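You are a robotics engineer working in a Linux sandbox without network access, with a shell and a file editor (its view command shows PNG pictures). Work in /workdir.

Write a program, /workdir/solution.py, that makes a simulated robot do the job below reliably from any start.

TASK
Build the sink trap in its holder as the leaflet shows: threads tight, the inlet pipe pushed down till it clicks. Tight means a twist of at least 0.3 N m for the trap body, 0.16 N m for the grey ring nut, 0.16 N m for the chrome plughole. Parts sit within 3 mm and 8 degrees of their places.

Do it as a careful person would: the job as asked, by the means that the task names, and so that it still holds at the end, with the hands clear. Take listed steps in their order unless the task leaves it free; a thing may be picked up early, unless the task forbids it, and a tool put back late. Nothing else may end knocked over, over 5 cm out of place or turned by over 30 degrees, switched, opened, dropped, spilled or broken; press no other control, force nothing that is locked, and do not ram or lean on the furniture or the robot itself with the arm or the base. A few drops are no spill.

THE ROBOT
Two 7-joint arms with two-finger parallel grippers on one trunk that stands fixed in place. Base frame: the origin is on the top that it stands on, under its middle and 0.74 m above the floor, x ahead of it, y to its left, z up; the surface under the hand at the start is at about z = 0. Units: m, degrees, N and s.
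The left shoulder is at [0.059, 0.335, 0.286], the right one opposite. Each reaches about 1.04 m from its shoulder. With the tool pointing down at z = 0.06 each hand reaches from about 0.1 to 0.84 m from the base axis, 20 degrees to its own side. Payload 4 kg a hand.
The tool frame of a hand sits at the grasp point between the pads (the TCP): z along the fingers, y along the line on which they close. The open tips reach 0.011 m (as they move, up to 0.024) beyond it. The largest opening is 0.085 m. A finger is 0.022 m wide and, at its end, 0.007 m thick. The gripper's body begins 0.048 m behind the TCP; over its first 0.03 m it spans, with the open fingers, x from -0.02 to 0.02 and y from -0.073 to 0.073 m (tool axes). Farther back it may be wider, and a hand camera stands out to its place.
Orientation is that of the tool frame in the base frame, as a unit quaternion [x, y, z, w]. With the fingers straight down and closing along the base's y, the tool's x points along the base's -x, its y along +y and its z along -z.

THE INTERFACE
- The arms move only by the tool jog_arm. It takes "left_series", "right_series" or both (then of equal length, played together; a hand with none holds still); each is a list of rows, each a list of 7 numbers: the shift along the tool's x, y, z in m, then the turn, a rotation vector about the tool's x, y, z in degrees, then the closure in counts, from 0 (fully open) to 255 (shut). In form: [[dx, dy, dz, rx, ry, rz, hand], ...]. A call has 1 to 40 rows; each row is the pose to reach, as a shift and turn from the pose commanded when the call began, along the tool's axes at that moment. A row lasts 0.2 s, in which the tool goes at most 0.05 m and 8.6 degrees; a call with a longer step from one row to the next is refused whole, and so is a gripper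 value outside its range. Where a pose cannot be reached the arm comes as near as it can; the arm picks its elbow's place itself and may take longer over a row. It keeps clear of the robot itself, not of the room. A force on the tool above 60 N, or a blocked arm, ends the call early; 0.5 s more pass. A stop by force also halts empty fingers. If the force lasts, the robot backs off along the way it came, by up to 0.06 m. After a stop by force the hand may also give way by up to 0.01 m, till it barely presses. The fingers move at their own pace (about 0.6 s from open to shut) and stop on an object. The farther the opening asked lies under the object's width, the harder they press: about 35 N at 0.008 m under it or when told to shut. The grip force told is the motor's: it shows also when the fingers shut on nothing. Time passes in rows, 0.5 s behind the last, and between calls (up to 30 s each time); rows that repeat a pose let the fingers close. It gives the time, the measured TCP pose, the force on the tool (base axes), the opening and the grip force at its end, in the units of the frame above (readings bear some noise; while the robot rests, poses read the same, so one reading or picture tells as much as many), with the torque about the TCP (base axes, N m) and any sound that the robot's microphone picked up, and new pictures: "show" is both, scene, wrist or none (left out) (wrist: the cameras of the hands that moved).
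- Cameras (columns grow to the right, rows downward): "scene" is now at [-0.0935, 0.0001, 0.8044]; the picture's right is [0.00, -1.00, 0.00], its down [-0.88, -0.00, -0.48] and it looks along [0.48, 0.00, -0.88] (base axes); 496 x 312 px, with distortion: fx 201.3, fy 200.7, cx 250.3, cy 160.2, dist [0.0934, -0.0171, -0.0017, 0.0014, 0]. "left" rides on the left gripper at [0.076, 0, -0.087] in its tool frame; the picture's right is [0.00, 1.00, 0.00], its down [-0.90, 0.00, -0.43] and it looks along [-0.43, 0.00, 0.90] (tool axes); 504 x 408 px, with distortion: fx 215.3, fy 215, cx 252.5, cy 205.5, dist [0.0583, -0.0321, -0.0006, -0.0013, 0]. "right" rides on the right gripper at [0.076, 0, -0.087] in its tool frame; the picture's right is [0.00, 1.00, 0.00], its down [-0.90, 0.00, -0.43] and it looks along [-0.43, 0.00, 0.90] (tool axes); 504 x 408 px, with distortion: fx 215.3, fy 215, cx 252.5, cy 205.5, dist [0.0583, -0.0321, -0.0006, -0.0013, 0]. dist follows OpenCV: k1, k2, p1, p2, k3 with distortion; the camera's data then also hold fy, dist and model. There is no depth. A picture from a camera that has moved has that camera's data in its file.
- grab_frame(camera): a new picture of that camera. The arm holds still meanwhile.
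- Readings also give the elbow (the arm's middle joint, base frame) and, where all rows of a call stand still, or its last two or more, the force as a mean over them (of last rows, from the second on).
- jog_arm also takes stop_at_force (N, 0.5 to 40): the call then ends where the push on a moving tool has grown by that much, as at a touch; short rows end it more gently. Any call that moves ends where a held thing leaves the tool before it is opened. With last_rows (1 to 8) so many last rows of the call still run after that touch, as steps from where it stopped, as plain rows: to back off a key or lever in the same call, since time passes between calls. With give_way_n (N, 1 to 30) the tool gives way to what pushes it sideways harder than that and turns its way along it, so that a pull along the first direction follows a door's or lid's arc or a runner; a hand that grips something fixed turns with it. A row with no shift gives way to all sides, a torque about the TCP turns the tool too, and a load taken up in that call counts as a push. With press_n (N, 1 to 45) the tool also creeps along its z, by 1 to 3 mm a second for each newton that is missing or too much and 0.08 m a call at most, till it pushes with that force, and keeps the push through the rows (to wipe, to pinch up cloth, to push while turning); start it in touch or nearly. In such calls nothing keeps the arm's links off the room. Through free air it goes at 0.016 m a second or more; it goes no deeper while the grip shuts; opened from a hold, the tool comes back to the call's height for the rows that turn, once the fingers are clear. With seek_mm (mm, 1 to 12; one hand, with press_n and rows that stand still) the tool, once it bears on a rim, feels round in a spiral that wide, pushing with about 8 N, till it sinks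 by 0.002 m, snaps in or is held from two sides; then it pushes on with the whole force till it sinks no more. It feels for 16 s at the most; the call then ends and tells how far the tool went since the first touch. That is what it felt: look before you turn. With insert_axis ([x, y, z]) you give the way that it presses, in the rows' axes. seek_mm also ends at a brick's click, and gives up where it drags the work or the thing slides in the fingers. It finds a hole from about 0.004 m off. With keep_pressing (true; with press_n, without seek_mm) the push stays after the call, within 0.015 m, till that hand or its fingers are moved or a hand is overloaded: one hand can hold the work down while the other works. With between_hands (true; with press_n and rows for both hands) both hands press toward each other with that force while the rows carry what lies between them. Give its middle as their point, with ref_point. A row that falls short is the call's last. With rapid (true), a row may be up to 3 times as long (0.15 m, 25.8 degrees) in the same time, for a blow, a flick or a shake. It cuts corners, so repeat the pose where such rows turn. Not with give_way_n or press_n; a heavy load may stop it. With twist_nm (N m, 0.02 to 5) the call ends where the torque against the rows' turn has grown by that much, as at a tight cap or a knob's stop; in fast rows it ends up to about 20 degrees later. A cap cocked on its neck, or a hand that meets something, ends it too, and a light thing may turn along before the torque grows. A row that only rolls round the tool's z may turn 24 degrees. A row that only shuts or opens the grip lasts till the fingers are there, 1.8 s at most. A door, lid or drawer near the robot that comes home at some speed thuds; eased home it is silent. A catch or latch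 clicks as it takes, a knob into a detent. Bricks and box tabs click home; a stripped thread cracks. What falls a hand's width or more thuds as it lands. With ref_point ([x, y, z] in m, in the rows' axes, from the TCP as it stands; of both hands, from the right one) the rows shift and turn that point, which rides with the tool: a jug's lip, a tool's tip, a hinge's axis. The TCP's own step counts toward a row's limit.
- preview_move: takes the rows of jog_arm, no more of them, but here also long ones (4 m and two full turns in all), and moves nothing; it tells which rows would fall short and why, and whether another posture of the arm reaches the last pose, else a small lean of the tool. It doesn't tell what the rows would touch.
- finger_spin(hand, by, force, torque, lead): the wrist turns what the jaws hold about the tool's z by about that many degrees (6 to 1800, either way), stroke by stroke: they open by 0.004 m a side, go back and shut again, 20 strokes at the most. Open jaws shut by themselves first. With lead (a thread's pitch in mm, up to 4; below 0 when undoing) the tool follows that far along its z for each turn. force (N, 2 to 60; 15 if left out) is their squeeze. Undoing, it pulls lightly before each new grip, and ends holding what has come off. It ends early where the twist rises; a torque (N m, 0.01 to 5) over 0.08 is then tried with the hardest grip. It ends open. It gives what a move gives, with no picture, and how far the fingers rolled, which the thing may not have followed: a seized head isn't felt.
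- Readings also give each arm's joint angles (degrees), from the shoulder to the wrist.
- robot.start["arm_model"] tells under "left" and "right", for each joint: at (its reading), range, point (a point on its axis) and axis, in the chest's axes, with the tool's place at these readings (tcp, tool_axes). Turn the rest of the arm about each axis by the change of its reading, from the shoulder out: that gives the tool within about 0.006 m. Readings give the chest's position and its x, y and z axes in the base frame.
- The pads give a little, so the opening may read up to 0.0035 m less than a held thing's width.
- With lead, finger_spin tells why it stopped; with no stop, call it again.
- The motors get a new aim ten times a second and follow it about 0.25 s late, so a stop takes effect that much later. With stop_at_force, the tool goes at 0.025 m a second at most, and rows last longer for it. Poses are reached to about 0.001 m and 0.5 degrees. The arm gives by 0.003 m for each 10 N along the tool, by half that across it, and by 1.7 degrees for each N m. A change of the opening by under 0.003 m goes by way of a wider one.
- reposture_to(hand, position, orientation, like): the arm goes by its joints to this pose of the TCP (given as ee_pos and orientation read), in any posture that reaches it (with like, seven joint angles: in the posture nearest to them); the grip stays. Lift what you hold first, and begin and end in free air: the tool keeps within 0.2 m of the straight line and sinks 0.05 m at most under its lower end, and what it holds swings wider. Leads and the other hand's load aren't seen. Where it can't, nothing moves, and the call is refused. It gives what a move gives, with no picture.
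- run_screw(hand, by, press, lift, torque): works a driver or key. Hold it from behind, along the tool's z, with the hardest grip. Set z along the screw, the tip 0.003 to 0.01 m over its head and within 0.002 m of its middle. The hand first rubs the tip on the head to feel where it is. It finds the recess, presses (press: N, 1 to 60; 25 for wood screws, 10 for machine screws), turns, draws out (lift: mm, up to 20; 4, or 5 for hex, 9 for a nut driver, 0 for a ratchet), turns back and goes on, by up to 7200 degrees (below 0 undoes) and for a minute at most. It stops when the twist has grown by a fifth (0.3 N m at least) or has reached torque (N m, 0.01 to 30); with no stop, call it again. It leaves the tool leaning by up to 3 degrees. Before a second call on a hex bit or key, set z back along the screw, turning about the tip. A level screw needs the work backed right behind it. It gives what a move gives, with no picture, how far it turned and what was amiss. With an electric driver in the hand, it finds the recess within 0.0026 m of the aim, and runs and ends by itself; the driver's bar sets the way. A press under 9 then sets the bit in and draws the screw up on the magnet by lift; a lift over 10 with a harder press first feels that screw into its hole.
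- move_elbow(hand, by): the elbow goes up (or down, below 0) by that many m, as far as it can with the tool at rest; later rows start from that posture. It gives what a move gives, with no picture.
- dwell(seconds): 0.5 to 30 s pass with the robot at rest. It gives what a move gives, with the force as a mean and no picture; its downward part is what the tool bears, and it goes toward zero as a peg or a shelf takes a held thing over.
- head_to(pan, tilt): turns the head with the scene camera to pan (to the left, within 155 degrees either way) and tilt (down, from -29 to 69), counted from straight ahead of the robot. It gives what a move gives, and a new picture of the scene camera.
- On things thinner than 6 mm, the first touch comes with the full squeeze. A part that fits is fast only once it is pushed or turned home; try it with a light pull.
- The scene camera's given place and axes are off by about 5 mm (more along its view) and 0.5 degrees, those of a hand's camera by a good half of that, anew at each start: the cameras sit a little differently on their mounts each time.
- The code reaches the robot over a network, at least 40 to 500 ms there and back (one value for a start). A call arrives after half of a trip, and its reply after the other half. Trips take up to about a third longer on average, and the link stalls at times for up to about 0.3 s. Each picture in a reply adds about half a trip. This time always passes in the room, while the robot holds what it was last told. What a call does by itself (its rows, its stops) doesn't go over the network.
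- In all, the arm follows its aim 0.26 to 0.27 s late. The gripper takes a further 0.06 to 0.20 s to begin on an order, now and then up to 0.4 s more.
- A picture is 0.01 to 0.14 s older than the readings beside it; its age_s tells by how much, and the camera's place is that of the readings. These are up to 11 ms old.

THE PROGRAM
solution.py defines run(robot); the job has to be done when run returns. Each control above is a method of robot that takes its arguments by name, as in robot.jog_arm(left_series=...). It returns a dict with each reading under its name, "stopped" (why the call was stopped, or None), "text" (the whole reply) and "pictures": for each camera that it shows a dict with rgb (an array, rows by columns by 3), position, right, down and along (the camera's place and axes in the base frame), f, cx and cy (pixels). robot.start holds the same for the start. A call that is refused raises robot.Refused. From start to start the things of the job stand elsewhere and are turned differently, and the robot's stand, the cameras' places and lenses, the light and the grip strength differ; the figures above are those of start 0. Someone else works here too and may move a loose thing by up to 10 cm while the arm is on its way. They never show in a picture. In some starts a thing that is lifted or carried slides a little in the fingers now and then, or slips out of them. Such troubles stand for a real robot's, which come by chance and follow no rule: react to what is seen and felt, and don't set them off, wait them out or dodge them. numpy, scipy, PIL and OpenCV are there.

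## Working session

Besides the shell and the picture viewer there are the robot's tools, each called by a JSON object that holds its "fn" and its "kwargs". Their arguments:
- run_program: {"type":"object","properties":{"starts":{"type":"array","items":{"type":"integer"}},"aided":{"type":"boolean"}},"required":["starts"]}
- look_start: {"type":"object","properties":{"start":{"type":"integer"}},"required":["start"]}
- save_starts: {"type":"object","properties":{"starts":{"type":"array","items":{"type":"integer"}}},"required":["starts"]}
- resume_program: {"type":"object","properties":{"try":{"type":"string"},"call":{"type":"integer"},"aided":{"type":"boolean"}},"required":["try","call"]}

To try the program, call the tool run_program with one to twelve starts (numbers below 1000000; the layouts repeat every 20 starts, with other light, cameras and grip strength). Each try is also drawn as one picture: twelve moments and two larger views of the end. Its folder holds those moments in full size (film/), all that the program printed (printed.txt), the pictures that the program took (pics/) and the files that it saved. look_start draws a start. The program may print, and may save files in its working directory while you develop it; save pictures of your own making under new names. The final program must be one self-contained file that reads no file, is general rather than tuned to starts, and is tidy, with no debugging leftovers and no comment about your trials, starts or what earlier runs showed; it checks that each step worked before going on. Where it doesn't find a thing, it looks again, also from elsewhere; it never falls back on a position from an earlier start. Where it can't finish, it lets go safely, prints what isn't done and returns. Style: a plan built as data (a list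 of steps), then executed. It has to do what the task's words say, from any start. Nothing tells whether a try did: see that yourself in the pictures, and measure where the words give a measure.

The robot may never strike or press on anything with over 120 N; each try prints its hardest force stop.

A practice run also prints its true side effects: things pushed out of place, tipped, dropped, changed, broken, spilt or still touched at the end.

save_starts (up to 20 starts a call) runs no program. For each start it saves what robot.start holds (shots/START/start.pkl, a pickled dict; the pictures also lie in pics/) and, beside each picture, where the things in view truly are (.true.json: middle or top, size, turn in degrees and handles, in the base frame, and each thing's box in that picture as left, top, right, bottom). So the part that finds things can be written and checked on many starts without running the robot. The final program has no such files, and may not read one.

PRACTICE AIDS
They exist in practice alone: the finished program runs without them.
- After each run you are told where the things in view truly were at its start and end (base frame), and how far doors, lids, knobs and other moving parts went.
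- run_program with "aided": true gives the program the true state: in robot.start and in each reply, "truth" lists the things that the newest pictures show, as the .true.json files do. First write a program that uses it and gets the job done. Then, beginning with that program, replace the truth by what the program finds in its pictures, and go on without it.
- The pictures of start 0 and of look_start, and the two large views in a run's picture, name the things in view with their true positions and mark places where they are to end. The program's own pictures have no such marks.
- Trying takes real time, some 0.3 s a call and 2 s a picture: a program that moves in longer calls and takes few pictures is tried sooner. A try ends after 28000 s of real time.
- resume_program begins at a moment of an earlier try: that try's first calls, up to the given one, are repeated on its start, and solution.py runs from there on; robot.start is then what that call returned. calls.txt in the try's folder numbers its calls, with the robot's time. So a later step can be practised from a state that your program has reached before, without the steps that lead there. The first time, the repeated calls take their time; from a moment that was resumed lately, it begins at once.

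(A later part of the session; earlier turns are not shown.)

```bash
cd /workdir && cat src/10_vision.py
```

```text
# ---------------------------------------------------------------- seeing

MOUNT_PLAY = np.array([0.003, 0.003, 0.005, 0.005, 0.005, 0.005])
ON_TABLE = np.array([0.01, 0.01, 0.0, 0.0, 0.0, 0.2])
LEANING = np.array([0.003, 0.003, 0.003, 0.1, 0.1, 0.1])
WORK_AREA = np.array([[-0.1, -0.56], [0.62, 0.5]])


def ramp(values, zero, one):
    return np.clip((values - zero) / (one - zero), 0, 1)


def sample(image, pixels):
    """The image's values at an array of pixel places."""
    flat = pixels.reshape(-1, 2).astype(np.float32)
    padded = np.vstack([flat, np.zeros((-len(flat) % 1024, 2), np.float32)]).reshape(-1, 1024, 2)
    values = cv2.remap(image, padded, None, cv2.INTER_LINEAR)
    return values.reshape(-1, *image.shape[2:])[:len(flat)].reshape(*pixels.shape[:-1], *image.shape[2:])


def hand_pieces(gap):
    """Convex pieces of the gripper in the tool frame."""
    half, tip = gap / 2, tip_length(gap)
    pieces = [block((-0.02, -0.04, -0.07), (0.022, 0.04, -0.05))]
    for side in (1, -1):
        pad = block((-0.012, half, tip - 0.04), (0.012, half + 0.009, tip + 0.001))
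        knuckle = block((-0.016, half + 0.002, tip - 0.045), (0.016, half + 0.026, tip - 0.036))
        root = block((-0.02, 0.008, -0.072), (0.02, 0.075, -0.068))
        pieces += [pad * [1, side, 1], np.vstack([knuckle, root]) * [1, side, 1]]
    return pieces


class View:
    """One picture: where points appear in it, and what colour it shows there."""

    def __init__(self, picture, mount=None, hand=()):
        self.origin = np.array(picture["position"], float)
        self.axes = np.array([picture["right"], picture["down"], picture["along"]], float)
        self.focus = np.array([picture["f"], picture.get("fy", picture["f"])])
        self.centre = np.array([picture["cx"], picture["cy"]])
        self.lens = picture.get("dist", [0.0] * 5)
        self.mount = np.zeros(6) if mount is None else mount
        rgb = cv2.GaussianBlur(picture["rgb"].astype(np.float32), (0, 0), 0.6)
        self.clear = np.zeros(rgb.shape[:2], np.float32)
        self.clear[2:-2, 2:-2] = 1
        self.hide(hand)
        self.read_colours(rgb)

    def hide(self, pieces):
        for piece in pieces:
            cv2.fillConvexPoly(self.clear, cv2.convexHull(self.project(piece).round().astype(np.int32)), 0)

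    def read_colours(self, rgb):
        """Colours are judged against the green mat, which takes out light and colour cast."""
        red, green, blue = np.moveaxis(np.log(rgb + 6), 2, 0)
        tones = np.dstack([(red + green + blue) / 3, green - (red + blue) / 2, red - blue])
        seen = tones[::3, ::3][self.clear[::3, ::3] > 0]
        seen = seen[(np.abs(seen[:, 2]) < 0.35) & (seen[:, 0] > np.percentile(seen[:, 0], 15))]
        mat = np.median(seen[seen[:, 1] > np.percentile(seen[:, 1], 85) - 0.03], axis=0)
        light, greenness, warmth = np.moveaxis(tones - mat, 2, 0)
        foreign = ramp(greenness, -0.02, -0.065)
        neutral = foreign * ramp(np.abs(warmth), 0.4, 0.25) * ramp(greenness, -0.3, -0.2)
        self.paints = {
            "mat": (1 - foreign) * ramp(np.abs(warmth), 0.3, 0.15),
            "white": neutral, "grey": neutral, "chrome": neutral,
            "red": ramp(greenness, -0.1, -0.27) * ramp(warmth, 0.1, 0.3),
            "blue": ramp(warmth, -0.25, -0.8),
            "black": ramp(light, -0.3, -0.8) * ramp(np.abs(warmth), 0.7, 0.4),
            "wood": ramp(warmth, 0.2, 0.45) * ramp(greenness, -0.25, -0.15),
        }
        self.light = light
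        level = math.exp(mat[0])
        self.contrast = np.dstack([rgb.mean(axis=2), 2.5 * (rgb[..., 1] - (rgb[..., 0] + rgb[..., 2]) / 2),
                                   0.8 * (rgb[..., 0] - rgb[..., 2])]).astype(np.float32) / level

    def project(self, points, mount=None):
        mount = self.mount if mount is None else mount
        local = (points - self.origin) @ self.axes.T @ turn_matrix(mount[3:]) - mount[:3]
        x, y = np.moveaxis(np.clip(local[..., :2] / np.maximum(local[..., 2:], 1e-3), -1.6, 1.6), -1, 0)
        k1, k2, p1, p2 = self.lens[:4]
        square = x * x + y * y
        swell = 1 + np.minimum(square, 2.5) * (k1 + k2 * np.minimum(square, 2.5))
        bent = np.stack([x * swell + 2 * p1 * x * y + p2 * (square + 2 * x * x),
                         y * swell + p1 * (square + 2 * y * y) + 2 * p2 * x * y], axis=-1)
        return bent * self.focus + self.centre

    def pixel_size(self, point):
        return max(0.02, (point - self.origin) @ self.axes[2]) / self.focus[0]


def depth_inside(pixels, corners):
    """How far pixels lie inside a convex polygon; negative outside."""
    edges = np.roll(corners, -1, axis=0) - corners
    edges = edges / np.maximum(np.linalg.norm(edges, axis=1), 1e-6)[:, None]
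    offsets = pixels[:, None] - corners
    return (edges[:, 0] * offsets[..., 1] - edges[:, 1] * offsets[..., 0]).min(axis=1)


def border(pieces, pose, view, hole=False):
    """Points and outward normals along the border of what convex pieces cover in the picture,
    or of the hole that is seen through all of them."""
    flats = [view.project(pose.apply(piece)).astype(np.float32) for piece in pieces]
    orders = [cv2.convexHull(flat, returnPoints=False)[:, 0] for flat in flats]
    spacing = max(2.0, max(np.ptp(flat, axis=0).max() for flat in flats) / 40)
    points, normals = [], []
    for piece, flat, order in zip(pieces, flats, orders):
        loop = np.r_[order, order[0]]
        sides = np.diff(flat[loop], axis=0)
        lengths = np.maximum(np.linalg.norm(sides, axis=1), 1e-6)
        ends = np.r_[0, np.cumsum(lengths)]
        along = np.arange(spacing / 2, ends[-1], spacing)
        side = np.searchsorted(ends, along) - 1
        share = ((along - ends[side]) / lengths[side])[:, None]
        here = piece[loop[side]] * (1 - share) + piece[loop[side + 1]] * share
        outward = sides[side][:, ::-1] * [1, -1] / lengths[side, None]
        pixels = view.project(pose.apply(here)) + (0 if hole else outward)
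        shown = np.ones(len(here), bool)
        for other, other_order in zip(flats, orders):
            if other is not flat:
                shown &= (depth_inside(pixels, other[other_order]) > 0) == hole
        points.append(here[shown])
        normals.append(-outward[shown] if hole else outward[shown])
    return np.vstack(points), np.vstack(normals)


def outline(shape, pose, view):
    """Points on a thing's visible edges in its own frame, their outward normals in the picture,
    and which of them belong to marks."""
    eye = pose.inverse().apply(view.origin)[2]
    marks = shape.marks if eye > shape.height + 0.01 else shape.under if eye < -0.01 else ()
    borders = [border(shape.pieces, pose, view)] + [border(mark, pose, view, hole=True) for mark in marks]
    points, normals = (np.vstack(column) for column in zip(*borders))
    return points, normals, np.arange(len(points)) >= len(borders[0][0])


def find_edges(view, pixels, normals, spread, paint=None):
    """How far along each normal the likeliest edge lies, and how distinct it is (0 to 1).

    With paint, only edges where that paint ends count.
    """
    steps = np.arange(-math.ceil(2.5 * spread) - 1.5, math.ceil(2.5 * spread) + 1.6, 0.5)
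    places = pixels[:, None] + normals[:, None] * steps[:, None]
    if paint:
        profile = sample(view.paints[paint], places)
        slope = 0.3 * np.maximum(profile[:, :-2] - profile[:, 2:], 0) + 1e-6
    else:
        profile = sample(view.contrast, places)
        slope = np.linalg.norm(profile[:, 2:] - profile[:, :-2], axis=2)
    slope = slope * (sample(view.clear, places)[:, 1:-1] > 0.99)
    steps = steps[1:-1]
    before, middle, after = slope[:, :-2], slope[:, 1:-1], slope[:, 2:]
    peaks = (middle >= before) & (middle > after) & (before > 0) & (after > 0)
    merit = peaks * np.sqrt(np.minimum(middle, 0.15)) * np.exp(-0.5 * (steps[1:-1] / spread) ** 2)
    best = np.arange(len(pixels)), merit.argmax(axis=1)
    bend = np.minimum(before[best] - 2 * middle[best] + after[best], -1e-9)
    offsets = steps[1:-1][best[1]] + 0.25 * np.clip((before[best] - after[best]) / bend, -1, 1)
    return offsets, peaks[best] * ramp(middle[best], 0.015, 0.06)


def shows_yaw(shape, pose):
    return shape.period > 0 or 15 < pose.tilt < 165


def refine(shape, pose, views, freedom, spreads=(3, 2, 1.5, 1, 1), mount=None):
    """Moves a pose until the thing's edges lie on the edges in the views.

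    freedom: how far each of the three shifts and three turns may plausibly go (0 holds it).
    With mount, the views' common camera mount is adjusted too, in place.
    The score is the share of the outline that has an edge under it.
    """
    scale = np.r_[freedom[:5], freedom[5] * shows_yaw(shape, pose), MOUNT_PLAY * (mount is not None)]
    moved = np.zeros(12)
    for spread in spreads:
        rows, misses, weights, seen = [], [], [], 0
        for view in views:
            points, normals, _ = outline(shape, pose, view)
            pixels = view.project(pose.apply(points))
            seen += sample(view.clear, pixels).sum()
            offsets, strength = find_edges(view, pixels, normals, spread, shape.paint if spread > 2 else None)
            slopes = np.zeros((len(points), 12))
            for index in np.flatnonzero(scale):
                change = np.eye(12)[index] * scale[index] * 0.01
                shifted = view.project(pose.nudged(change[:6], shape.pivot).apply(points), view.mount + change[6:])
                slopes[:, index] = np.sum((shifted - pixels) * normals, axis=1) * 100
            rows.append(slopes)
            misses.append(offsets)
            weights.append(strength)
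        rows, misses, weights = np.vstack(rows), np.concatenate(misses), np.concatenate(weights)
        step = np.zeros(12)
        for tolerance in (spread, 0.7 * spread, 0.5 * spread, 0.5 * spread):
            trust = weights / (1 + ((misses - rows @ step) / tolerance) ** 2) ** 2
            step = np.linalg.solve(rows.T @ (rows * trust[:, None]) + np.eye(12), rows.T @ (trust * misses) - moved)
        moved += step
        pose = pose.nudged((step * scale)[:6], shape.pivot)
        if mount is not None:
            mount += (step * scale)[6:]
    pose.score = float(np.sum(weights * (np.abs(misses - rows @ step) < 1.0)) / max(seen, 20))
    return pose


def floor_grid(area, cell):
    return np.dstack(np.meshgrid(*(np.arange(low, high, cell) for low, high in area.T), [0.0], indexing="ij"))


def likely_places(shape, views, area, level, count):
    """Places where the views show a patch of a thing's paint as wide as the thing's top."""
    points = np.vstack([piece for piece in shape.pieces if np.allclose(piece[:, :2].mean(axis=0), 0)])
    points = points[points[:, 2] > 0.35 * shape.height]
    radii = np.linalg.norm(points[:, :2], axis=1)
    radius, height = min(radii.max(), 0.055), points[radii > radii.max() - 1e-4, 2].max()
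    cell, margin = (0.008, 0.028) if shape is HOLDER else (0.0035, 0.008)
    reach = math.ceil((radius + margin) / cell) * cell
    distance = np.linalg.norm(floor_grid(np.array([[-reach] * 2, [reach + 1e-6] * 2]), cell), axis=2)
    inside = (distance < radius) & (distance > radius - (0.004 if shape is RING else margin))
    outside = (distance > radius + 0.002) & (distance < radius + margin)
    kernels = [(ring / ring.sum()).astype(np.float32) for ring in (inside, outside)]
    grid = floor_grid(area + [[-reach], [reach]], cell) + UP * (level + height)
    total, weight = np.zeros(grid.shape[:2]), np.full(grid.shape[:2], 0.05)
    for view in views:
        pixels = view.project(grid)
        clear = sample(view.clear, pixels)
        both = np.dstack([clear, sample(view.paints[shape.paint], pixels) * clear])
        inner, outer = (cv2.filter2D(both, -1, kernel) for kernel in kernels)
        usable = np.minimum(inner[..., 0], outer[..., 0]) > 0.5
        total += usable * (inner[..., 1] / (inner[..., 0] + 1e-3) - outer[..., 1] / (outer[..., 0] + 1e-3))
        weight += usable
    merit = (total / weight).astype(np.float32)
    merit[np.any((grid[..., :2] < area[0]) | (grid[..., :2] > area[1]), axis=2)] = 0
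    peaks = np.argwhere((merit == cv2.dilate(merit, np.ones((11, 11)))) & (merit > 0.12))
    return [at_height(grid[i, j], level) for i, j in sorted(peaks, key=lambda peak: -merit[tuple(peak)])[:count]]


def paint_match(shape, pose, views, shifts=np.zeros((1, 3)), alone=True):
    """For each shift of the pose, how well the thing's paint fills its outline and, if it stands alone, ends there."""
    total, weight = np.zeros(len(shifts)), np.full(len(shifts), 0.1)
    for view in views:
        points, normals, marks = outline(shape, pose, view)
        pixels = view.project(pose.apply(points[~marks]))
        moves = view.project(pose.foot + shifts) - view.project(pose.foot)
        depth = normals[~marks] * max(1.0, 0.002 / view.pixel_size(pose.foot))
        inner, outer = pixels - depth + moves[:, None], pixels + depth + moves[:, None]
        clear = sample(view.clear, inner) * sample(view.clear, outer)
        paint = view.paints[shape.paint]
        total += np.mean(clear * (sample(paint, inner) - alone * sample(paint, outer)), axis=1)
        weight += clear.mean(axis=1)
    mirrors_mat = shape.paint == "chrome" and 45 < pose.tilt < 135
    return total / weight / (0.4 if mirrors_mat else 1.0)


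def likeliest(poses):
    return max(poses, key=lambda pose: pose.score)


def rated(shape, pose, views):
    """A refined pose, scored by both its edges and its paint."""
    edges = 1.0 if shape is HOLDER else pose.score
    return Pose(pose.foot, pose.axes, edges * math.sqrt(np.clip(paint_match(shape, pose, views)[0], 0, 1)))


def fit_resting(shape, pose, views, reach, turn):
    """The best pose of a thing within reach and turn of a pose on the table."""
    views = [view for view in views if sample(view.clear, view.project(pose.apply(circle(0.02, shape.pivot, 8)))).sum() > 2]
    if not views:
        return Pose(pose.foot, pose.axes)
    step = min(15.0 if turn > 90 else 7.5, turn / 4)
    for turns, span in ((np.arange(-turn, turn, step or 1), reach), (np.linspace(-step, step, 9) * 0.7, reach / 4)):
        shifts = floor_grid(np.array([[-span] * 2, [span + 1e-6] * 2]), span / 4).reshape(-1, 3)
        trials = [pose.nudged(np.r_[np.zeros(5), angle], shape.pivot) for angle in (np.radians(turns) if turn else [0.0])]
        merits = np.array([paint_match(shape, trial, views, shifts) for trial in trials])
        best, shift = np.unravel_index(merits.argmax(), merits.shape)
        pose = Pose(trials[best].foot + shifts[shift], trials[best].axes)
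        if merits.max() < 0.2:
            return pose
    return rated(shape, refine(shape, pose, views, ON_TABLE, (2.5, 1.5, 1, 1)), views)


def edge_match(shape, pose, views, changes, width):
    """For each change of the pose, how much contrast lies across the thing's outline (up to 1)."""
    pivot = pose.apply(UP * shape.pivot)
    turns = Rotation.from_rotvec(changes[:, 3:]).as_matrix()
    total, weight = np.zeros(len(changes)), np.full(len(changes), 1.0)
    for view in views:
        points, normals, _ = outline(shape, pose, view)
        pixels = view.project((pose.apply(points) - pivot) @ turns.transpose(0, 2, 1) + pivot + changes[:, None, :3])
        inner, outer = pixels - width * normals, pixels + width * normals
        clear = sample(view.clear, inner) * sample(view.clear, outer)
        contrast = np.linalg.norm(sample(view.contrast, inner) - sample(view.contrast, outer), axis=2)
        total += np.sum(clear * np.sqrt(ramp(contrast, 0.02, 0.3)), axis=1)
        weight += clear.sum(axis=1)
    return total / weight


def fit_freely(shape, pose, views, freedom):
    """The best pose of a thing that is probably at this pose, but may be off by a few times the freedom."""
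    near = refine(shape, pose, views, freedom, (2, 2, 1.5, 1, 1))
    dice = np.random.default_rng(0)
    freedom = freedom * [1, 1, 1, 1, 1, shows_yaw(shape, pose)]
    changes = np.zeros((1, 6))
    for spread, width, keep in ((2.5, 3.0, 40), (0.7, 2.0, 20), (0.3, 1.2, 20)):
        changes = np.repeat(changes, 2000 // len(changes), axis=0) + dice.normal(size=(2000, 6)) * freedom * spread
        changes = changes[edge_match(shape, pose, views, changes, width).argsort()[::-1][:keep]]
    far = refine(shape, pose.nudged(changes[0], shape.pivot), views, freedom, (2, 2, 1.5, 1, 1))
    return far if far.score > near.score + 0.05 else near


def fit_fallen(shape, place, views, ways):
    """For each way of lying, the best pose of a part near a place."""
    return [fit_resting(shape, fallen(shape, place, tilt, spin), views, 0.02, 180 if tilt % 180 else shape.period / 2)
            for tilt, spin in ways]


def find_fallen(shape, views, area, fixed):
    """Places between the fixed things where a part may have come to rest in any way, the likeliest first."""
    places = [place for place in likely_places(shape, views, area, 0.0, 20) if clearance(place[None] + UP * 0.03, fixed) > 0]
    poses = [likeliest(fit_fallen(shape, place, views, [(0, 0), (15, 0)] + TOPPLED[shape])) for place in places[:6]]
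    print("   fallen", shape.name, [(pose.foot.round(2), round(pose.tilt), round(pose.score, 2)) for pose in poses])
    poses.sort(key=lambda pose: -pose.score)
    return [at_height(pose.apply(UP * shape.pivot), 0) for pose in poses if pose.score > 0.15]


def far_wall_excess(pose, view):
    """How much thicker than expected the upright seal's far wall looks beside its near wall."""
    points, normals, marks = outline(SEAL, pose, view)
    offsets = find_edges(view, view.project(pose.apply(points)), normals, 1.5)[0] * view.pixel_size(pose.foot)
    away = (pose.apply(points) - pose.foot) @ heading(bearing(pose.foot - view.origin)) / SEAL.radius
    edges = [(side, offsets[(marks == inner) & (side * away > 0.55)]) for side in (1, -1) for inner in (False, True)]
    return sum(side * np.median(edge) for side, edge in edges if len(edge))


def fit_anyhow(shape, place, views):
    """The best pose of a part near a place; it may stand, lie or, less likely, lean on something."""
    ways = [(0, 0)] + TOPPLED[shape]
    resting = fit_fallen(shape, place, views, ways)
    propped = [(abs(tilt - 20), spin) for tilt, spin in ways] + [(20, spin) for spin in range(90, shape.period, 90)]
    leaning = []
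    for pose in resting + fit_fallen(shape, place, views, propped):
        for _ in range(2):
            if pose.score > 0.1:
                pose = rated(shape, fit_freely(shape, pose, views, LEANING), views)
                if pose.apply(shape.points)[:, 2].min() > -0.003:
                    leaning.append(replace(pose, score=pose.score - 0.05))
    print("   anyhow", shape.name, *([(round(pose.tilt), round(pose.score, 2)) for pose in poses] for poses in (resting, leaning)))
    best = likeliest(resting + leaning)
    if shape is SEAL and best.score and best.tilt < 25 and np.mean([far_wall_excess(best, view) for view in views]) < -0.0005:
        return replace(best.nudged(np.r_[np.zeros(3), math.pi * best.axes[:, 0]], shape.height / 2), score=best.score)
    return best


def find_things(shapes, views, area=WORK_AREA, taken=(), count=8):
    """Shares out the free places that show something among the things sought, the best matches first."""
    matches = [(shape, fit_resting(shape, upright(place), views, 0.008, shape.period / 2))
               for shape in shapes for level in ((0.010, 0.0) if shape is RING else (0.0,))
               for place in likely_places(shape, views, area, level, count)]
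    found, taken = {}, list(taken)
    for shape, pose in sorted(matches, key=lambda match: -match[1].score):
        free = all(np.linalg.norm((pose.foot - place)[:2]) > 0.035 for place in taken)
        if pose.score > 0.35 and shape not in found and free:
            found[shape] = pose
            taken.append(pose.foot)
    return found
```

```bash
cd /workdir && cat src/20_motion.py src/25_table.py
```

```text
# ---------------------------------------------------------------- arms

FULL_GAP = 0.085
UPPER_ARM, FOREARM, WRIST_LENGTH = 0.421, 0.314, 0.309
CAMERA = np.array([0.076, 0.0, -0.087])  # in the tool frame
TRAVEL_HEIGHT = 0.3
ROLL_STEP = 12.5  # degrees a row; faster rolls make the elbow swing out


@dataclass
class Stance:
    """A pose of the tool: fingers down and turned by yaw; pitch leans their tips away from the camera."""
    position: np.ndarray
    yaw: float
    pitch: float = 0.0

    @property
    def axes(self):
        return yaw_matrix(self.yaw) @ turn_matrix([0, -math.radians(self.pitch), 0]) @ np.diag([-1.0, 1.0, -1.0])

    @property
    def wrist(self):
        return self.position - WRIST_LENGTH * self.axes[:, 2]

    @property
    def bent_back(self):
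        """Whether it needs the wrist bent backward, which only a change of posture brings about."""
        return self.pitch < -30

    def apply(self, points):
        return points @ self.axes.T + self.position

    def at(self, height):
        return Stance(at_height(self.position, height), self.yaw, self.pitch)

    def shifted(self, shift):
        return Stance(self.position + shift, self.yaw, self.pitch)


def tip_length(gap):
    """How far the finger tips reach beyond the TCP at this opening."""
    return 0.0572 * math.sqrt(1 - ((gap / 2 - 0.0056) / 0.0572) ** 2) - 0.0327


class Link:
    """The connection to the robot, with its newest readings."""

    def __init__(self, robot):
        self.robot = robot
        self.reading = dict(robot.start)
        self.latched = False  # whether a catch was last heard to take

    def call(self, control, **arguments):
        reply = getattr(self.robot, control)(**arguments)
        self.reading.update(reply)
        for sound in re.findall("snap|click|pop", str(reply.get("heard"))):
            self.latched = sound != "pop"
        return reply


class Arm:
    def __init__(self, link, name):
        self.link, self.name = link, name
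        self.side = 1 if name == "left" else -1
        self.shoulder = np.array([0.059, 0.335 * self.side, 0.286])
        self.aim, self.aim_axes = self.position, self.axes
        self.opening = FULL_GAP
        self.mount = np.zeros(6)

    def read(self, what):
        return np.array(self.link.reading[f"{self.name}_{what}"], float)

    @property
    def position(self):
        return self.read("ee_pos")

    @property
    def axes(self):
        return Rotation.from_quat(self.read("orientation")).as_matrix()

    @property
    def tool(self):
        return Pose(self.position, self.axes)

    @property
    def stance(self):
        """The commanded pose."""
        yaw = bearing(self.aim_axes[:, 1]) - 90
        return Stance(self.aim, yaw, math.degrees(math.atan2(self.aim_axes[:, 2] @ heading(yaw), -self.aim_axes[2, 2])))

    @property
    def gap(self):
        return float(self.read("finger_gap"))

    def stretch(self, stance):
        """How near the wrist comes to the shoulder on its way down to this stance."""
        ahead, aside, above = stance.wrist - self.shoulder
        return math.hypot(ahead, aside, max(above, 0.0))

    def roll(self, stance):
        """The last joint's angle in this stance with the elbow up; positive is anticlockwise."""
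        return wrap(stance.yaw + 180 - bearing(stance.wrist - self.shoulder))

    def posture(self, stance):
        """The joint angles for a stance with the elbow up."""
        reach = stance.wrist - self.shoulder
        span = min(np.linalg.norm(reach), UPPER_ARM + FOREARM - 0.001)
        bend = math.acos((span ** 2 - UPPER_ARM ** 2 - FOREARM ** 2) / (2 * UPPER_ARM * FOREARM))
        lean = math.acos(reach[2] / span) - math.atan2(FOREARM * math.sin(bend), UPPER_ARM + FOREARM * math.cos(bend))
        forearm = yaw_matrix(bearing(reach)) @ turn_matrix([0, lean + bend, 0])
        wrist = Rotation.from_matrix(forearm.T @ stance.axes @ yaw_matrix(180)).as_euler("ZYZ", degrees=True)
        if stance.bent_back:
            wrist = wrap(wrist * [1, -1, 1] + [180, 0, 180])
        return np.r_[-self.side * bearing(reach), np.degrees([lean, 0, bend]), wrist * [self.side, 1, self.side]]

    def upright_at(self, position, roll):
        return Stance(position, wrap(roll - 180 + bearing(position - self.shoulder)))

    def series(self, rows):
        closure = float(np.clip(255 * (1 - self.opening / FULL_GAP), 0, 255))
        return {f"{self.name}_series": [[float(value) for value in row] + [closure] for row in rows]}

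    def jog(self, rows, **options):
        """Plays rows of shift and turn, and keeps track of the commanded pose that they count from."""
        stopped = self.link.call("jog_arm", **self.series(rows), **options)["stopped"]
        last = np.array(rows[-1], float)
        self.aim = self.aim + self.aim_axes @ last[:3]
        self.aim_axes = self.aim_axes @ turn_matrix(np.radians(last[3:]))
        shift = self.position - self.aim
        turn = Rotation.from_matrix(self.axes @ self.aim_axes.T).as_rotvec()
        lost = stopped or np.linalg.norm(turn) > 0.025
        sure = not (lost or "press_n" in options or np.linalg.norm(shift) > 0.002)
        self.aim = self.aim + shift * (min(1.0, 0.3 + 7 * np.linalg.norm(last[:3])) if sure else 1.0)
        self.aim_axes = turn_matrix(turn * (1.0 if lost else 0.25)) @ self.aim_axes
        return stopped

    def way(self, start, end, step=0.035):
        """Stances from one to the other, curving round the shoulder and turning as the last joint allows."""
        reaches = [(stance.position - self.shoulder) * [1, 1, 0] for stance in (start, end)]
        swings, spans = [bearing(reach) for reach in reaches], np.linalg.norm(reaches, axis=1)
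        allowed = self.roll(end) - self.roll(start) + swings[1] - swings[0]
        ends = np.array([[swings[0], spans[0], start.position[2], start.yaw, start.pitch],
                         [swings[1], spans[1], end.position[2],
                          start.yaw + allowed + wrap(end.yaw - start.yaw - allowed), end.pitch]])
        change = ends[1] - ends[0]
        length = np.linalg.norm(change[:3] * [math.radians(spans.max()), 1, 1])
        count = max(1, math.ceil(max(length / step, math.hypot(*change[3:]) / 7.5)))
        return [Stance(at_height(self.shoulder + span * heading(swing), z), yaw, pitch)
                for swing, span, z, yaw, pitch in np.linspace(*ends, count + 1)[1:]]

    def rows_for(self, stances):
        return [np.r_[self.aim_axes.T @ (stance.position - self.aim),
                      Rotation.from_matrix(self.aim_axes.T @ stance.axes).as_rotvec(degrees=True)]
                for stance in stances]

    def follow(self, stances, **options):
        """Passes through the stances; gives the reason if it was stopped on the way."""
        first = self.rows_for(stances[:1])[0]
        excess = max(np.linalg.norm(first[:3]) / 0.045, np.linalg.norm(first[3:]) / 8.3)
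        if excess > 1:
            self.jog(np.linspace(0, first, math.ceil(excess) + 1)[1:], **options)
        for first in range(0, len(stances), 40):
            stopped = self.jog(self.rows_for(stances[first:first + 40]), **options)
            if stopped and "left the tool" in stopped:
                raise Dropped("a part has left the fingers")
            if stopped:
                return stopped
        return None

    def move(self, stance, step=0.035, **options):
        return self.follow(self.way(self.stance, stance, step) + ([] if options else [stance]), **options)

    def swing(self, stance, lift=0.0):
        """Sets the fingers, rolls round a little higher up, and comes down to a stance close by."""
        angle = self.roll(self.stance) - self.roll(stance)
        rolls = [[0, 0, -lift, 0, 0, part] for part in np.linspace(0, angle, math.ceil(abs(angle) / ROLL_STEP) + 1)]
        descent = self.way(Stance(self.aim + UP * lift, stance.yaw), stance, 0.012)
        return self.jog([np.zeros(6)] + rolls + self.rows_for(descent + [stance]))

    def settle(self, stance):
        """Moves to a stance and makes up for what is missing."""
        for _ in range(3):
            self.move(stance)
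            if np.linalg.norm((self.aim - stance.position)[:2]) < 0.0003:
                return

    def rise(self, height):
        if self.aim[2] < height - 0.004:
            self.move(self.stance.at(height))

    def travel(self, stance):
        """Goes over everything on the table to above a stance."""
        self.rise(TRAVEL_HEIGHT)
        if self.stance.bent_back != stance.bent_back:
            # The wrist changes over in the arm's own plane, above the middle of the table.
            bent = Stance(np.array([0.444, -0.123 * self.side, TRAVEL_HEIGHT]), 130 * self.side, -75)
            straight = Stance(at_height(bent.wrist, TRAVEL_HEIGHT + 0.08), bent.yaw)
            self.go(straight if stance.bent_back else bent)
            self.reposture(bent if stance.bent_back else straight)
        self.go(stance.at(max(TRAVEL_HEIGHT, stance.position[2])))

    def go(self, stance):
        if self.move(stance):
            raise Trouble(f"the {self.name} arm was stopped on its way")

    def reposture(self, stance):
        for _ in range(2):
            stopped = self.link.call("reposture_to", hand=self.name, position=stance.position.tolist(),
                                     orientation=Rotation.from_matrix(stance.axes).as_quat().tolist(),
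                                     like=self.posture(stance).tolist())["stopped"]
            self.aim, self.aim_axes = self.position, self.axes
            if not (stopped and "left the tool" in stopped):
                break
        if stopped:
            raise Trouble(f"the {self.name} arm was stopped on its way")

    def can_reach(self, stance):
        rows = self.rows_for(self.way(self.stance, stance)[::2] + [stance])
        return "every row is in reach" in self.link.robot.preview_move(**self.series(rows))["text"]

    def park(self):
        """Goes aside, into the posture with the elbow up."""
        rest = Stance(np.array([0.25, 0.62 * self.side, 0.36]), 150 * self.side)
        if np.linalg.norm(self.position - rest.position) < 0.01:
            return
        if self.stance.bent_back or abs(self.read("joint angles")[6] + self.side * self.roll(self.stance)) < 60:
            self.travel(rest)
        self.rise(rest.position[2])
        self.reposture(rest)

    def set_fingers(self, opening, rows=2):
        self.opening = min(opening, FULL_GAP)
        self.jog(np.zeros((rows, 6)))

    def look(self):
        picture = self.link.call("grab_frame", camera=self.name)["pictures"][self.name]
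        return View(picture, self.mount, [self.tool.apply(piece) for piece in hand_pieces(self.gap)])

    def look_at_fingers(self):
        """A view in the tool's own frame."""
        view = self.look()
        view.origin, view.axes = self.tool.inverse().apply(view.origin), view.axes @ self.axes
        return view


# ---------------------------------------------------------------- room on the table

MAP_CELL = 0.008


def posts(shape, pose):
    """Upright cylinders (x, y, radius, top) that take up the room of a thing."""
    if shape is HOLDER:
        pieces = [circle(0.024, 0.006) + [x, y, 0] for x in (-0.037, 0, 0.037) for y in (-0.044, 0, 0.044)] + [circle(0.047, 0.02)]
    elif shape is REST:
        pieces = [circle(0.013, 0.011) + [x, 0, 0] for x in np.linspace(-0.028, 0.028, 5)]
    else:
        pieces = shape.pieces
    return np.array([[*piece[:, :2].mean(axis=0), np.linalg.norm((piece - piece.mean(axis=0))[:, :2], axis=1).max(), piece[:, 2].max()]
                     for piece in map(pose.apply, pieces)])


def map_clutter(views, known):
    """Posts wherever no view shows bare mat and no known thing stands; taller the farther from bare mat."""
    grid = floor_grid(WORK_AREA + [[-0.08], [0.08]], MAP_CELL)
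    bare = np.zeros(grid.shape[:2], bool)
    for view in views:
        pixels = view.project(grid)
        bare |= sample(view.paints["mat"], pixels) * sample(view.clear, pixels) > 0.7
    for x, y, radius, top in known:
        bare |= np.hypot(grid[..., 0] - x, grid[..., 1] - y) < radius + 0.008 + 0.3 * top
    depth = cv2.distanceTransform((~bare).astype(np.uint8), cv2.DIST_L2, 3)[~bare] * MAP_CELL
    return np.c_[grid[~bare][:, :2], np.full(len(depth), MAP_CELL / 2), np.minimum(2 * depth + 0.004, 0.27)]


def beside(obstacles, place):
    """The obstacles without those that stand right under a place."""
    return obstacles[np.linalg.norm(obstacles[:, :2] - place[:2], axis=1) > 0.01]


def gaps(points, obstacles, reach=0.03):
    """How far each point is beside, and how far above, each obstacle within reach."""
    low, high = points[:, :2].min(axis=0), points[:, :2].max(axis=0)
    obstacles = obstacles[np.maximum(low - obstacles[:, :2], obstacles[:, :2] - high).max(axis=1) < obstacles[:, 2] + reach]
    return np.linalg.norm(points[:, None, :2] - obstacles[:, :2], axis=2) - obstacles[:, 2], points[:, 2:] - obstacles[:, 3]


def clearance(points, obstacles):
    return np.maximum(*gaps(points, obstacles)).min(initial=1.0)


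def lift_needed(points, obstacles, margin):
    """How far points must rise to clear the table and the obstacles by a margin."""
    apart, above = gaps(points, obstacles)
    return max(margin - points[:, 2].min(), (margin - above[apart < margin]).max(initial=0.0))


def hand_points(gap):
    """Points on the fingers, the gripper's body, the camera and the back of the wrist, in the tool frame."""
    half, tip = gap / 2, tip_length(gap)
    profile = [(0.011, half, tip), (0.011, half + 0.008, tip), (0.011, half + 0.012, tip - 0.02),
               (0.014, half + 0.024, tip - 0.038), (0.02, half + 0.03, -0.048), (0.02, 0.02, -0.048),
               (0.04, 0.03, -0.08)]
    points = [(x * across, y * side, z) for x, y, z in profile for across in (-1, 0, 1) for side in (-1, 1)]
    points += [(x, y, z) for x, z in ((0.055, -0.075), (0.1, -0.07)) for y in (-0.025, 0, 0.025)]
    return np.array(points + [(x, y, z) for x, y in ((-0.035, -0.035), (-0.05, 0), (-0.035, 0.035))
                              for z in np.linspace(-0.13, -0.34, 7)])
```

```bash
cd /workdir && sed -n 1,360p src/30_job.py
```

```text
# ---------------------------------------------------------------- the job


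@dataclass(frozen=True, eq=False)
class Fitting:
    """How a part is held and where it goes; heights are those of its foot."""
    shape: Shape
    width: float  # between the pads
    tips: float  # height of the finger tips above its foot
    entry: float  # where it first can touch what is already built
    seat: float  # where it comes to rest
    home: float = 0.0  # where it is when screwed tight
    twist: float = 0.0  # N m to tighten it with
    yaw: float = 0.0  # its turn when it is set in, if it is not round
    bite: float = 0.0  # how far the tips go on past their place

    @property
    def name(self):
        return self.shape.name

    @property
    def opening(self):
        return self.width + 0.02

    @property
    def sweep(self):
        """Points on the hand before and after it closes on the part."""
        return np.vstack([hand_points(self.opening), hand_points(self.width)])


TRAP_BOTTOM = Fitting(BOTTOM, 0.058, 0.028, 0.020, 0.006)
BLACK_RING = Fitting(RING, 0.0597, -0.001, 0.058, 0.044)
# The body is tight a little short of three turns, which brings its outlet round to the right.
TRAP_BODY = Fitting(BODY, 0.054, 0.056, 0.058, 0.055, home=0.049, twist=0.48, yaw=-98.5)
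RED_SEAL = Fitting(SEAL, 0.0404, 0.006, 0.121, 0.117)
RING_NUT = Fitting(NUT, 0.0568, 0.003, 0.128, 0.1193, home=0.114, twist=0.3)
INLET_PIPE = Fitting(PIPE, 0.0487, 0.058, 0.132, 0.0865)
CHROME_PLUGHOLE = Fitting(PLUGHOLE, 0.058, 0.018, 0.159, 0.150, home=0.1435, twist=0.28)
BLUE_STOPPER = Fitting(STOPPER, 0.014, 0.019, 0.171, 0.162)

# Where a toppled part is held, as height along its axis and width: on its side, and upside down.
WAISTS = {BOTTOM: ((0.03, 0.058), (0.02, 0.058)), RING: ((0.002, 0.0597),) * 2, BODY: ((0.068, 0.054), (0.003, 0.06)),
          SEAL: ((0.0055, 0.0404),) * 2, NUT: ((0.009, 0.0568),) * 2, PIPE: ((0.062, 0.0487), (0.012, 0.032)),
          PLUGHOLE: ((0.0235, 0.058), (0.006, 0.037)), STOPPER: ((0.0105, 0.042),) * 2}

PITCH_RANGES = ((-75, -57), (-12, 30))  # beyond them the hand meets the table; between them the elbow sinks
THREAD_TURN = 1080.0
STROKE = 206.0
CUP_HEIGHT = 0.1465
SQUEEZE = 0.01
IN_HAND = np.array([0.002, 0.0003, 0.002, 0.003, 0.04, 0.05])
IN_HOLDER = np.array([0.002, 0.002, 0.002, 0.04, 0.04, 0.1])


def righting_pitch(up):
    """The hand's pitch that sets a held part upright, given the part's axis in the tool frame."""
    return wrap(math.degrees(math.atan2(-up[0], -up[2])) + 50) - 50


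def workable(pitch):
    """The nearest pitch that a hand can have on the table."""
    return min((float(np.clip(pitch, *span)) for span in PITCH_RANGES), key=lambda near: abs(near - pitch))


def hidden_from(stance, point, obstacles):
    return clearance(np.linspace(point, stance.apply(CAMERA), 20)[2:], obstacles) < 0.015


def cheapest_first(options):
    return [option for cost, option in sorted(options, key=lambda entry: entry[0]) if cost < math.inf]


class Job:
    def __init__(self, robot):
        self.link = Link(robot)
        self.left, self.right = self.arms = Arm(self.link, "left"), Arm(self.link, "right")
        self.worker = self.left
        self.holder = {}  # its pose as each arm sees it
        self.loose = {}  # poses of the parts on the table
        self.built = {}  # poses in the holder's frame
        self.fixed = np.zeros((0, 4))  # posts for everything else
        self.missed = []  # stances in which a part could not be taken
        self.held = None
        self.grip = None  # the held part's pose in the tool frame

    def use(self, arm):
        for other in self.arms:
            if other is not arm:
                other.park()
        self.worker = arm
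        return arm

    def axis(self, arm):
        return self.holder[arm].foot

    def parts(self):
        return {**self.loose, **{shape: self.holder[self.left].carrying(pose) for shape, pose in self.built.items()}}

    def obstacles(self, without=None):
        return np.vstack([self.fixed] + [posts(shape, pose) for shape, pose in self.parts().items() if shape is not without])

    def discomfort(self, arm, stance, points, obstacles):
        """A cost for a stance; infinite if it is out of reach or the hand has no room."""
        other = self.left if arm is self.right else self.right
        roll = abs(arm.roll(stance))
        if (roll > 130 or arm.stretch(stance) < 0.255
                or arm.stretch(stance.at(TRAVEL_HEIGHT)) > (0.5 if stance.bent_back else 0.72)
                or np.linalg.norm((stance.wrist - other.shoulder)[:2]) < 0.18
                or np.any(stance.wrist[:2] < WORK_AREA[0]) or np.any(stance.wrist[:2] > WORK_AREA[1])):
            return math.inf
        room = clearance(stance.apply(points), obstacles)
        if room < 0.0005:
            return math.inf
        return 3 * max(0.0, 1 - room / 0.02) ** 2 + (roll / 110) ** 4 + 2 * abs(arm.stretch(stance) - 0.42)

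    def glide(self, arm, stance, points):
        """Goes to a stance as low as the things on the way allow these points of the tool's frame to pass."""
        start = arm.stance.shifted(UP * 0.02)
        floor = min(start.position[2], stance.position[2])
        marks = [start] + arm.way(start.at(floor), stance.at(floor), 0.015)
        obstacles = self.obstacles()
        heights = np.array([mark.position[2] + lift_needed(mark.apply(points), obstacles, 0.015) for mark in marks])
        heights[-1] = max(heights[-1], stance.position[2])
        steps = np.abs(np.arange(len(marks))[:, None] - np.arange(len(marks)))
        heights = np.max(heights - 0.02 * np.maximum(steps - 1, 0), axis=1)
        route = arm.way(arm.stance, start.at(heights[0]), 0.015)
        route += [mark.at(height) for mark, height in zip(marks[1:], heights[1:])]
        if arm.follow(route + arm.way(route[-1], stance, 0.015) + [stance]):
            raise Trouble(f"the {arm.name} arm was stopped on its way")

    # ------------------------------------------------------------ looking

    def overview(self, places=((0.32, 0.33), (0.40, 0.12), (0.20, 0.10))):
        views = []
        for arm in self.arms:
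            self.use(arm).opening = FULL_GAP
            for x, y in places:
                arm.travel(Stance(np.array([x, y * arm.side, 0.32]), 90 * arm.side))
                views.append(arm.look())
        return views

    def second_overview(self):
        return self.overview(((0.45, 0.3), (0.3, 0.2), (0.32, 0.0)))

    def measure_holder(self, arm, rough):
        """Looks at the holder from all round, which also tells how the hand's camera sits."""
        self.use(arm)
        views = []
        for roll, height, back in ((-100, 0.2, 0.05), (-100, 0.12, 0.02), (0, 0.12, 0.02),
                                   (0, 0.2, 0.0), (100, 0.2, 0.05), (100, 0.12, 0.02)):
            stance = arm.upright_at(at_height(rough.foot, height), roll)
            stance = stance.shifted(back * heading(stance.yaw))
            if not views:
                arm.travel(stance)
            arm.move(stance)
            views.append(arm.look())
        start = likeliest(refine(HOLDER, upright(rough.foot, rough.yaw + turn), views, ON_TABLE, (8, 5, 3, 3, 2, 2))
                          for turn in (0, 90))
        pose = refine(HOLDER, start, views, ON_TABLE, (8, 5, 3, 2, 1.5, 1, 1), arm.mount)
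        print("   holder", arm.name, pose.foot.round(4), round(pose.yaw, 1), round(pose.score, 2))
        if pose.score < 0.6:
            raise Trouble("the holder is not seen clearly")
        self.holder[arm] = upright(pose.foot, wrap(pose.yaw, 180))
        return views

    def survey(self):
        for arm in self.arms:
            arm.park()
        views = self.overview()
        rough = find_things([HOLDER], views, count=3) or find_things([HOLDER], self.second_overview(), count=3)
        if not rough:
            raise Trouble("the holder is not found")
        close = [view for arm in reversed(self.arms) for view in self.measure_holder(arm, rough[HOLDER])]
        self.loose = find_things(PARTS, views, taken=[self.axis(self.left)])
        missing = [shape for shape in PARTS if shape not in self.loose]
        if missing:
            taken = [self.axis(self.left)] + [pose.foot for pose in self.loose.values()]
            self.loose.update(find_things(missing, self.second_overview(), taken=taken))
        print("   loose", [(shape.name[-6:], round(pose.score, 2)) for shape, pose in self.loose.items()])
        self.fixed = posts(HOLDER, self.holder[self.left])
        if RING in self.loose and self.loose[RING].foot[2] > 0.005:
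            rest = fit_resting(REST, upright(at_height(self.loose[RING].foot, 0)), views + close, 0.002, 90)
            self.fixed = np.vstack([self.fixed, posts(REST, rest)])
        self.fixed = np.vstack([self.fixed, map_clutter(views + close, self.obstacles())])

    def look_round(self, place):
        """Views of a place from two sides."""
        spans = {arm: np.linalg.norm((place - arm.shoulder)[:2]) for arm in self.arms}
        arm = self.use(min(self.arms, key=lambda each: abs(spans[each] - 0.42) - 0.1 * (each is self.worker)))
        above = arm.shoulder + np.clip(spans[arm], 0.28, 0.6) * heading(bearing(place - arm.shoulder))
        arm.rise(TRAVEL_HEIGHT)
        arm.opening = FULL_GAP
        views = []
        for roll in (-70, 70):
            arm.travel(arm.upright_at(at_height(above, TRAVEL_HEIGHT), roll))
            views.append(arm.look())
        return views

    def viewpoints(self, arm, place):
        """Up to three stances for seeing a place closely from different sides."""
        obstacles, points = self.obstacles(), hand_points(FULL_GAP)
        options, chosen = [], []
        for yaw, back in itertools.product(range(0, 360, 20), (0.01, 0.06)):
            stance = Stance(at_height(place - back * heading(yaw), 0.105), yaw)
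            stance = stance.shifted(UP * lift_needed(stance.apply(points), obstacles, 0.02))
            hidden = hidden_from(stance, place + UP * 0.04, obstacles)
            effort = self.discomfort(arm, stance, points, obstacles)
            options.append((stance.position[2] + 0.5 * back + 0.2 * hidden + 0.01 * effort, stance))
        for stance in cheapest_first(options):
            if all(abs(wrap(stance.yaw - other.yaw)) > 70 for other in chosen):
                chosen.append(stance)
        return sorted(chosen[:3], key=lambda stance: -arm.roll(stance) * arm.roll(arm.stance))

    def look_closely(self, place):
        arm = max(self.arms, key=lambda each: (len(self.viewpoints(each, place)), each is self.worker))
        views = []
        for stance in self.viewpoints(arm, place):
            if not views:
                self.use(arm).opening = FULL_GAP
                arm.travel(stance)
            self.glide(arm, stance, hand_points(FULL_GAP))
            views.append(arm.look())
        return views

    def without_parts(self, views):
        """The views with the parts left out whose places are known."""
        for view, (shape, pose) in itertools.product(views, self.parts().items()):
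            view.hide(map(pose.apply, shape.pieces))
        return views

    def candidates(self, shape, last):
        """Poses that a part may have, however it lies: first round where it was, then on the whole table."""
        looks = [(lambda: self.look_round(last.foot), last.foot[:2] + [[-0.17], [0.17]])] if last else []
        visited = []
        for look, area in looks + [(self.overview, WORK_AREA), (self.second_overview, WORK_AREA)]:
            places = find_fallen(shape, self.without_parts(look()), area, self.fixed)
            for place in [place for place in places if all(np.linalg.norm(place - other) > 0.02 for other in visited)][:2]:
                visited.append(place)
                yield fit_anyhow(shape, place, self.without_parts(self.look_closely(place)))

    def search(self, shape):
        """Finds a part anew."""
        best = upright(np.zeros(3))
        for pose in self.candidates(shape, self.loose.pop(shape, None)):
            print("   search", shape.name, pose.apply(UP * shape.height / 2).round(3), round(pose.tilt), round(bearing(pose.axes[:, 2])), round(pose.score, 2))
            best = likeliest([best, pose])
            if best.score > 0.45:
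                break
        if best.score < 0.35:
            raise Trouble(f"the {shape.name} is not found")
        self.loose[shape] = best

    def in_plain_view(self, shape, view):
        pose = self.loose[shape]
        top = pose.apply(UP * shape.pivot)
        taller = self.obstacles(shape)
        taller = taller[taller[:, 3] > top[2] + 0.005]
        return (np.linalg.norm((view.origin - top)[:2]) < view.origin[2] - top[2]
                and sample(view.clear, view.project(pose.apply(shape.points))).min() > 0.99
                and clearance(np.linspace(top, view.origin, 40), taller) > shape.radius)

    def watch(self, view, shapes):
        """Checks that those of these loose parts that should show in a view are still there."""
        for shape in shapes:
            if self.in_plain_view(shape, view) and fit_resting(shape, self.loose[shape], [view], 0.008, 0).score < 0.22:
                raise Astray(shape)

    def sight(self, arm, shape, least):
        """Notes exactly where the loose part under a hand is, and gives the view."""
        view, known = arm.look(), self.loose[shape]
        pose = likeliest([rated(shape, refine(shape, known, [view], ON_TABLE, (2, 1.5, 1, 1)), [view]),
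                          fit_resting(shape, known, [view], 0.007, min(shape.period / 2, 30))])
        print("   sight", shape.name, round(pose.score, 2))
        if pose.score < least:
            raise Astray(shape)
        self.loose[shape] = pose
        return view

    def inspect(self, arm, fitting, height):
        """The pose, in the holder's frame, of a part that should be on top at this height; None if it is not seen."""
        holder, shape = self.holder[arm], fitting.shape
        above = at_height(holder.foot, max(height + shape.height + 0.045, 0.11))
        sense = math.copysign(1, arm.roll(arm.stance))
        arm.rise(above[2])
        arm.opening = FULL_GAP
        for rolls in ((50, -50), (-100, 0)):
            arm.move(arm.upright_at(above, rolls[0] * sense))
            views = [arm.look()]
            arm.swing(arm.upright_at(above, rolls[1] * sense))
            views.append(arm.look())
            pose = fit_freely(shape, holder.carrying(upright(UP * height, fitting.yaw)), views, IN_HOLDER)
            print("   seen", fitting.name, ((pose.foot - holder.foot - UP * height) * 1000).round(1), round(pose.tilt, 1), round(pose.yaw, 1), round(pose.score, 2))
            if pose.score > 0.58 and paint_match(shape, pose, views, alone=False)[0] > 0.3:
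                return holder.inverse().carrying(pose)
        return None

    @staticmethod
    def in_place(shape, pose, height):
        return np.linalg.norm(pose.apply(UP * shape.pivot) - UP * (height + shape.pivot)) < 0.003 and pose.tilt < 6

    # ------------------------------------------------------------ picking up

    def as_it_lies(self, fitting):
        """How a loose part must be held, which is otherwise if it has toppled."""
        tilt = self.loose[fitting.shape].tilt
        if tilt < 25:
            return fitting
        waist, width = WAISTS[fitting.shape][tilt > 120]
        return replace(fitting, tips=waist, width=width, bite=0.008)

    def grasp(self, fitting, yaw, pitch):
        """The stance for taking a loose part, with the finger tips clear of the table and the holder's plate."""
        stance = Stance(self.loose[fitting.shape].apply(UP * fitting.tips), yaw, pitch)
        stance = stance.shifted((fitting.bite - tip_length(fitting.width)) * stance.axes[:, 2])
        plate = self.fixed[(self.fixed[:, 3] < 0.007) & (self.fixed[:, 2] > MAP_CELL)]
        return stance.shifted(UP * lift_needed(stance.apply(fitting.sweep), plate, 0.0008))

    def grasps(self, fitting):
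        """The ways to take a loose part, as arm and stance, the best first."""
        pose = self.loose[fitting.shape]
        obstacles = beside(self.obstacles(fitting.shape), pose.foot)
        ways = []
        for pitch, yaw in itertools.product((-10, 0, 15, 30), np.arange(0, 360, 10) + bearing(pose.axes[:, 2])):
            stance = self.grasp(fitting, yaw, pitch)
            up = stance.axes.T @ pose.axes[:, 2]
            if abs(up[1]) > 0.25:
                continue
            righting = righting_pitch(up)
            awkward = (100 * up[1] ** 2 + 400 * stance.apply(UP * tip_length(fitting.width))[2] + 2 * (abs(righting) > 8)
                       + abs(righting) / 30 + abs(righting - workable(righting)) / 4)
            awkward += 3 * hidden_from(stance, pose.apply(UP * fitting.shape.pivot) + UP * 0.02, obstacles)
            awkward += 2 * sum(np.linalg.norm((stance.position - other.position)[:2]) < 0.03 and abs(wrap(yaw - other.yaw)) < 40
                               for other in self.missed)
            for arm in self.arms:
                cost = awkward + self.discomfort(arm, stance, fitting.sweep, obstacles) + 0.15 * (arm is not self.worker)
                if fitting is TRAP_BODY:
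                    placed = Stance(self.axis(arm), yaw - pose.yaw + self.holder[arm].yaw + fitting.yaw)
                    cost += (arm.roll(placed) / 100) ** 6 + 2 * math.sin(math.radians(yaw - pose.yaw)) ** 2
                ways.append((cost, (arm, stance)))
        return cheapest_first(ways)

    def hover(self, fitting, stance):
        """The stance with the open fingers just above a part and its neighbours."""
        points = stance.apply(hand_points(fitting.opening))
        top = self.loose[fitting.shape].apply(fitting.shape.points)[:, 2].max()
        lift = max(top + 0.025 - points[:, 2].min(), lift_needed(points, self.obstacles(), 0.015))
        return stance.shifted(UP * lift)

    def approach(self, fitting):
        """Brings a hand high above a loose part; gives the arm and the stance it will grasp in."""
        for arm, stance in self.grasps(fitting)[:12]:
            self.use(arm).travel(stance)
            if arm.can_reach(stance):
                return arm, stance
        raise Trouble(f"no hand can get at the {fitting.name}")

    def take(self, fitting, neighbours):
        shape = fitting.shape
```

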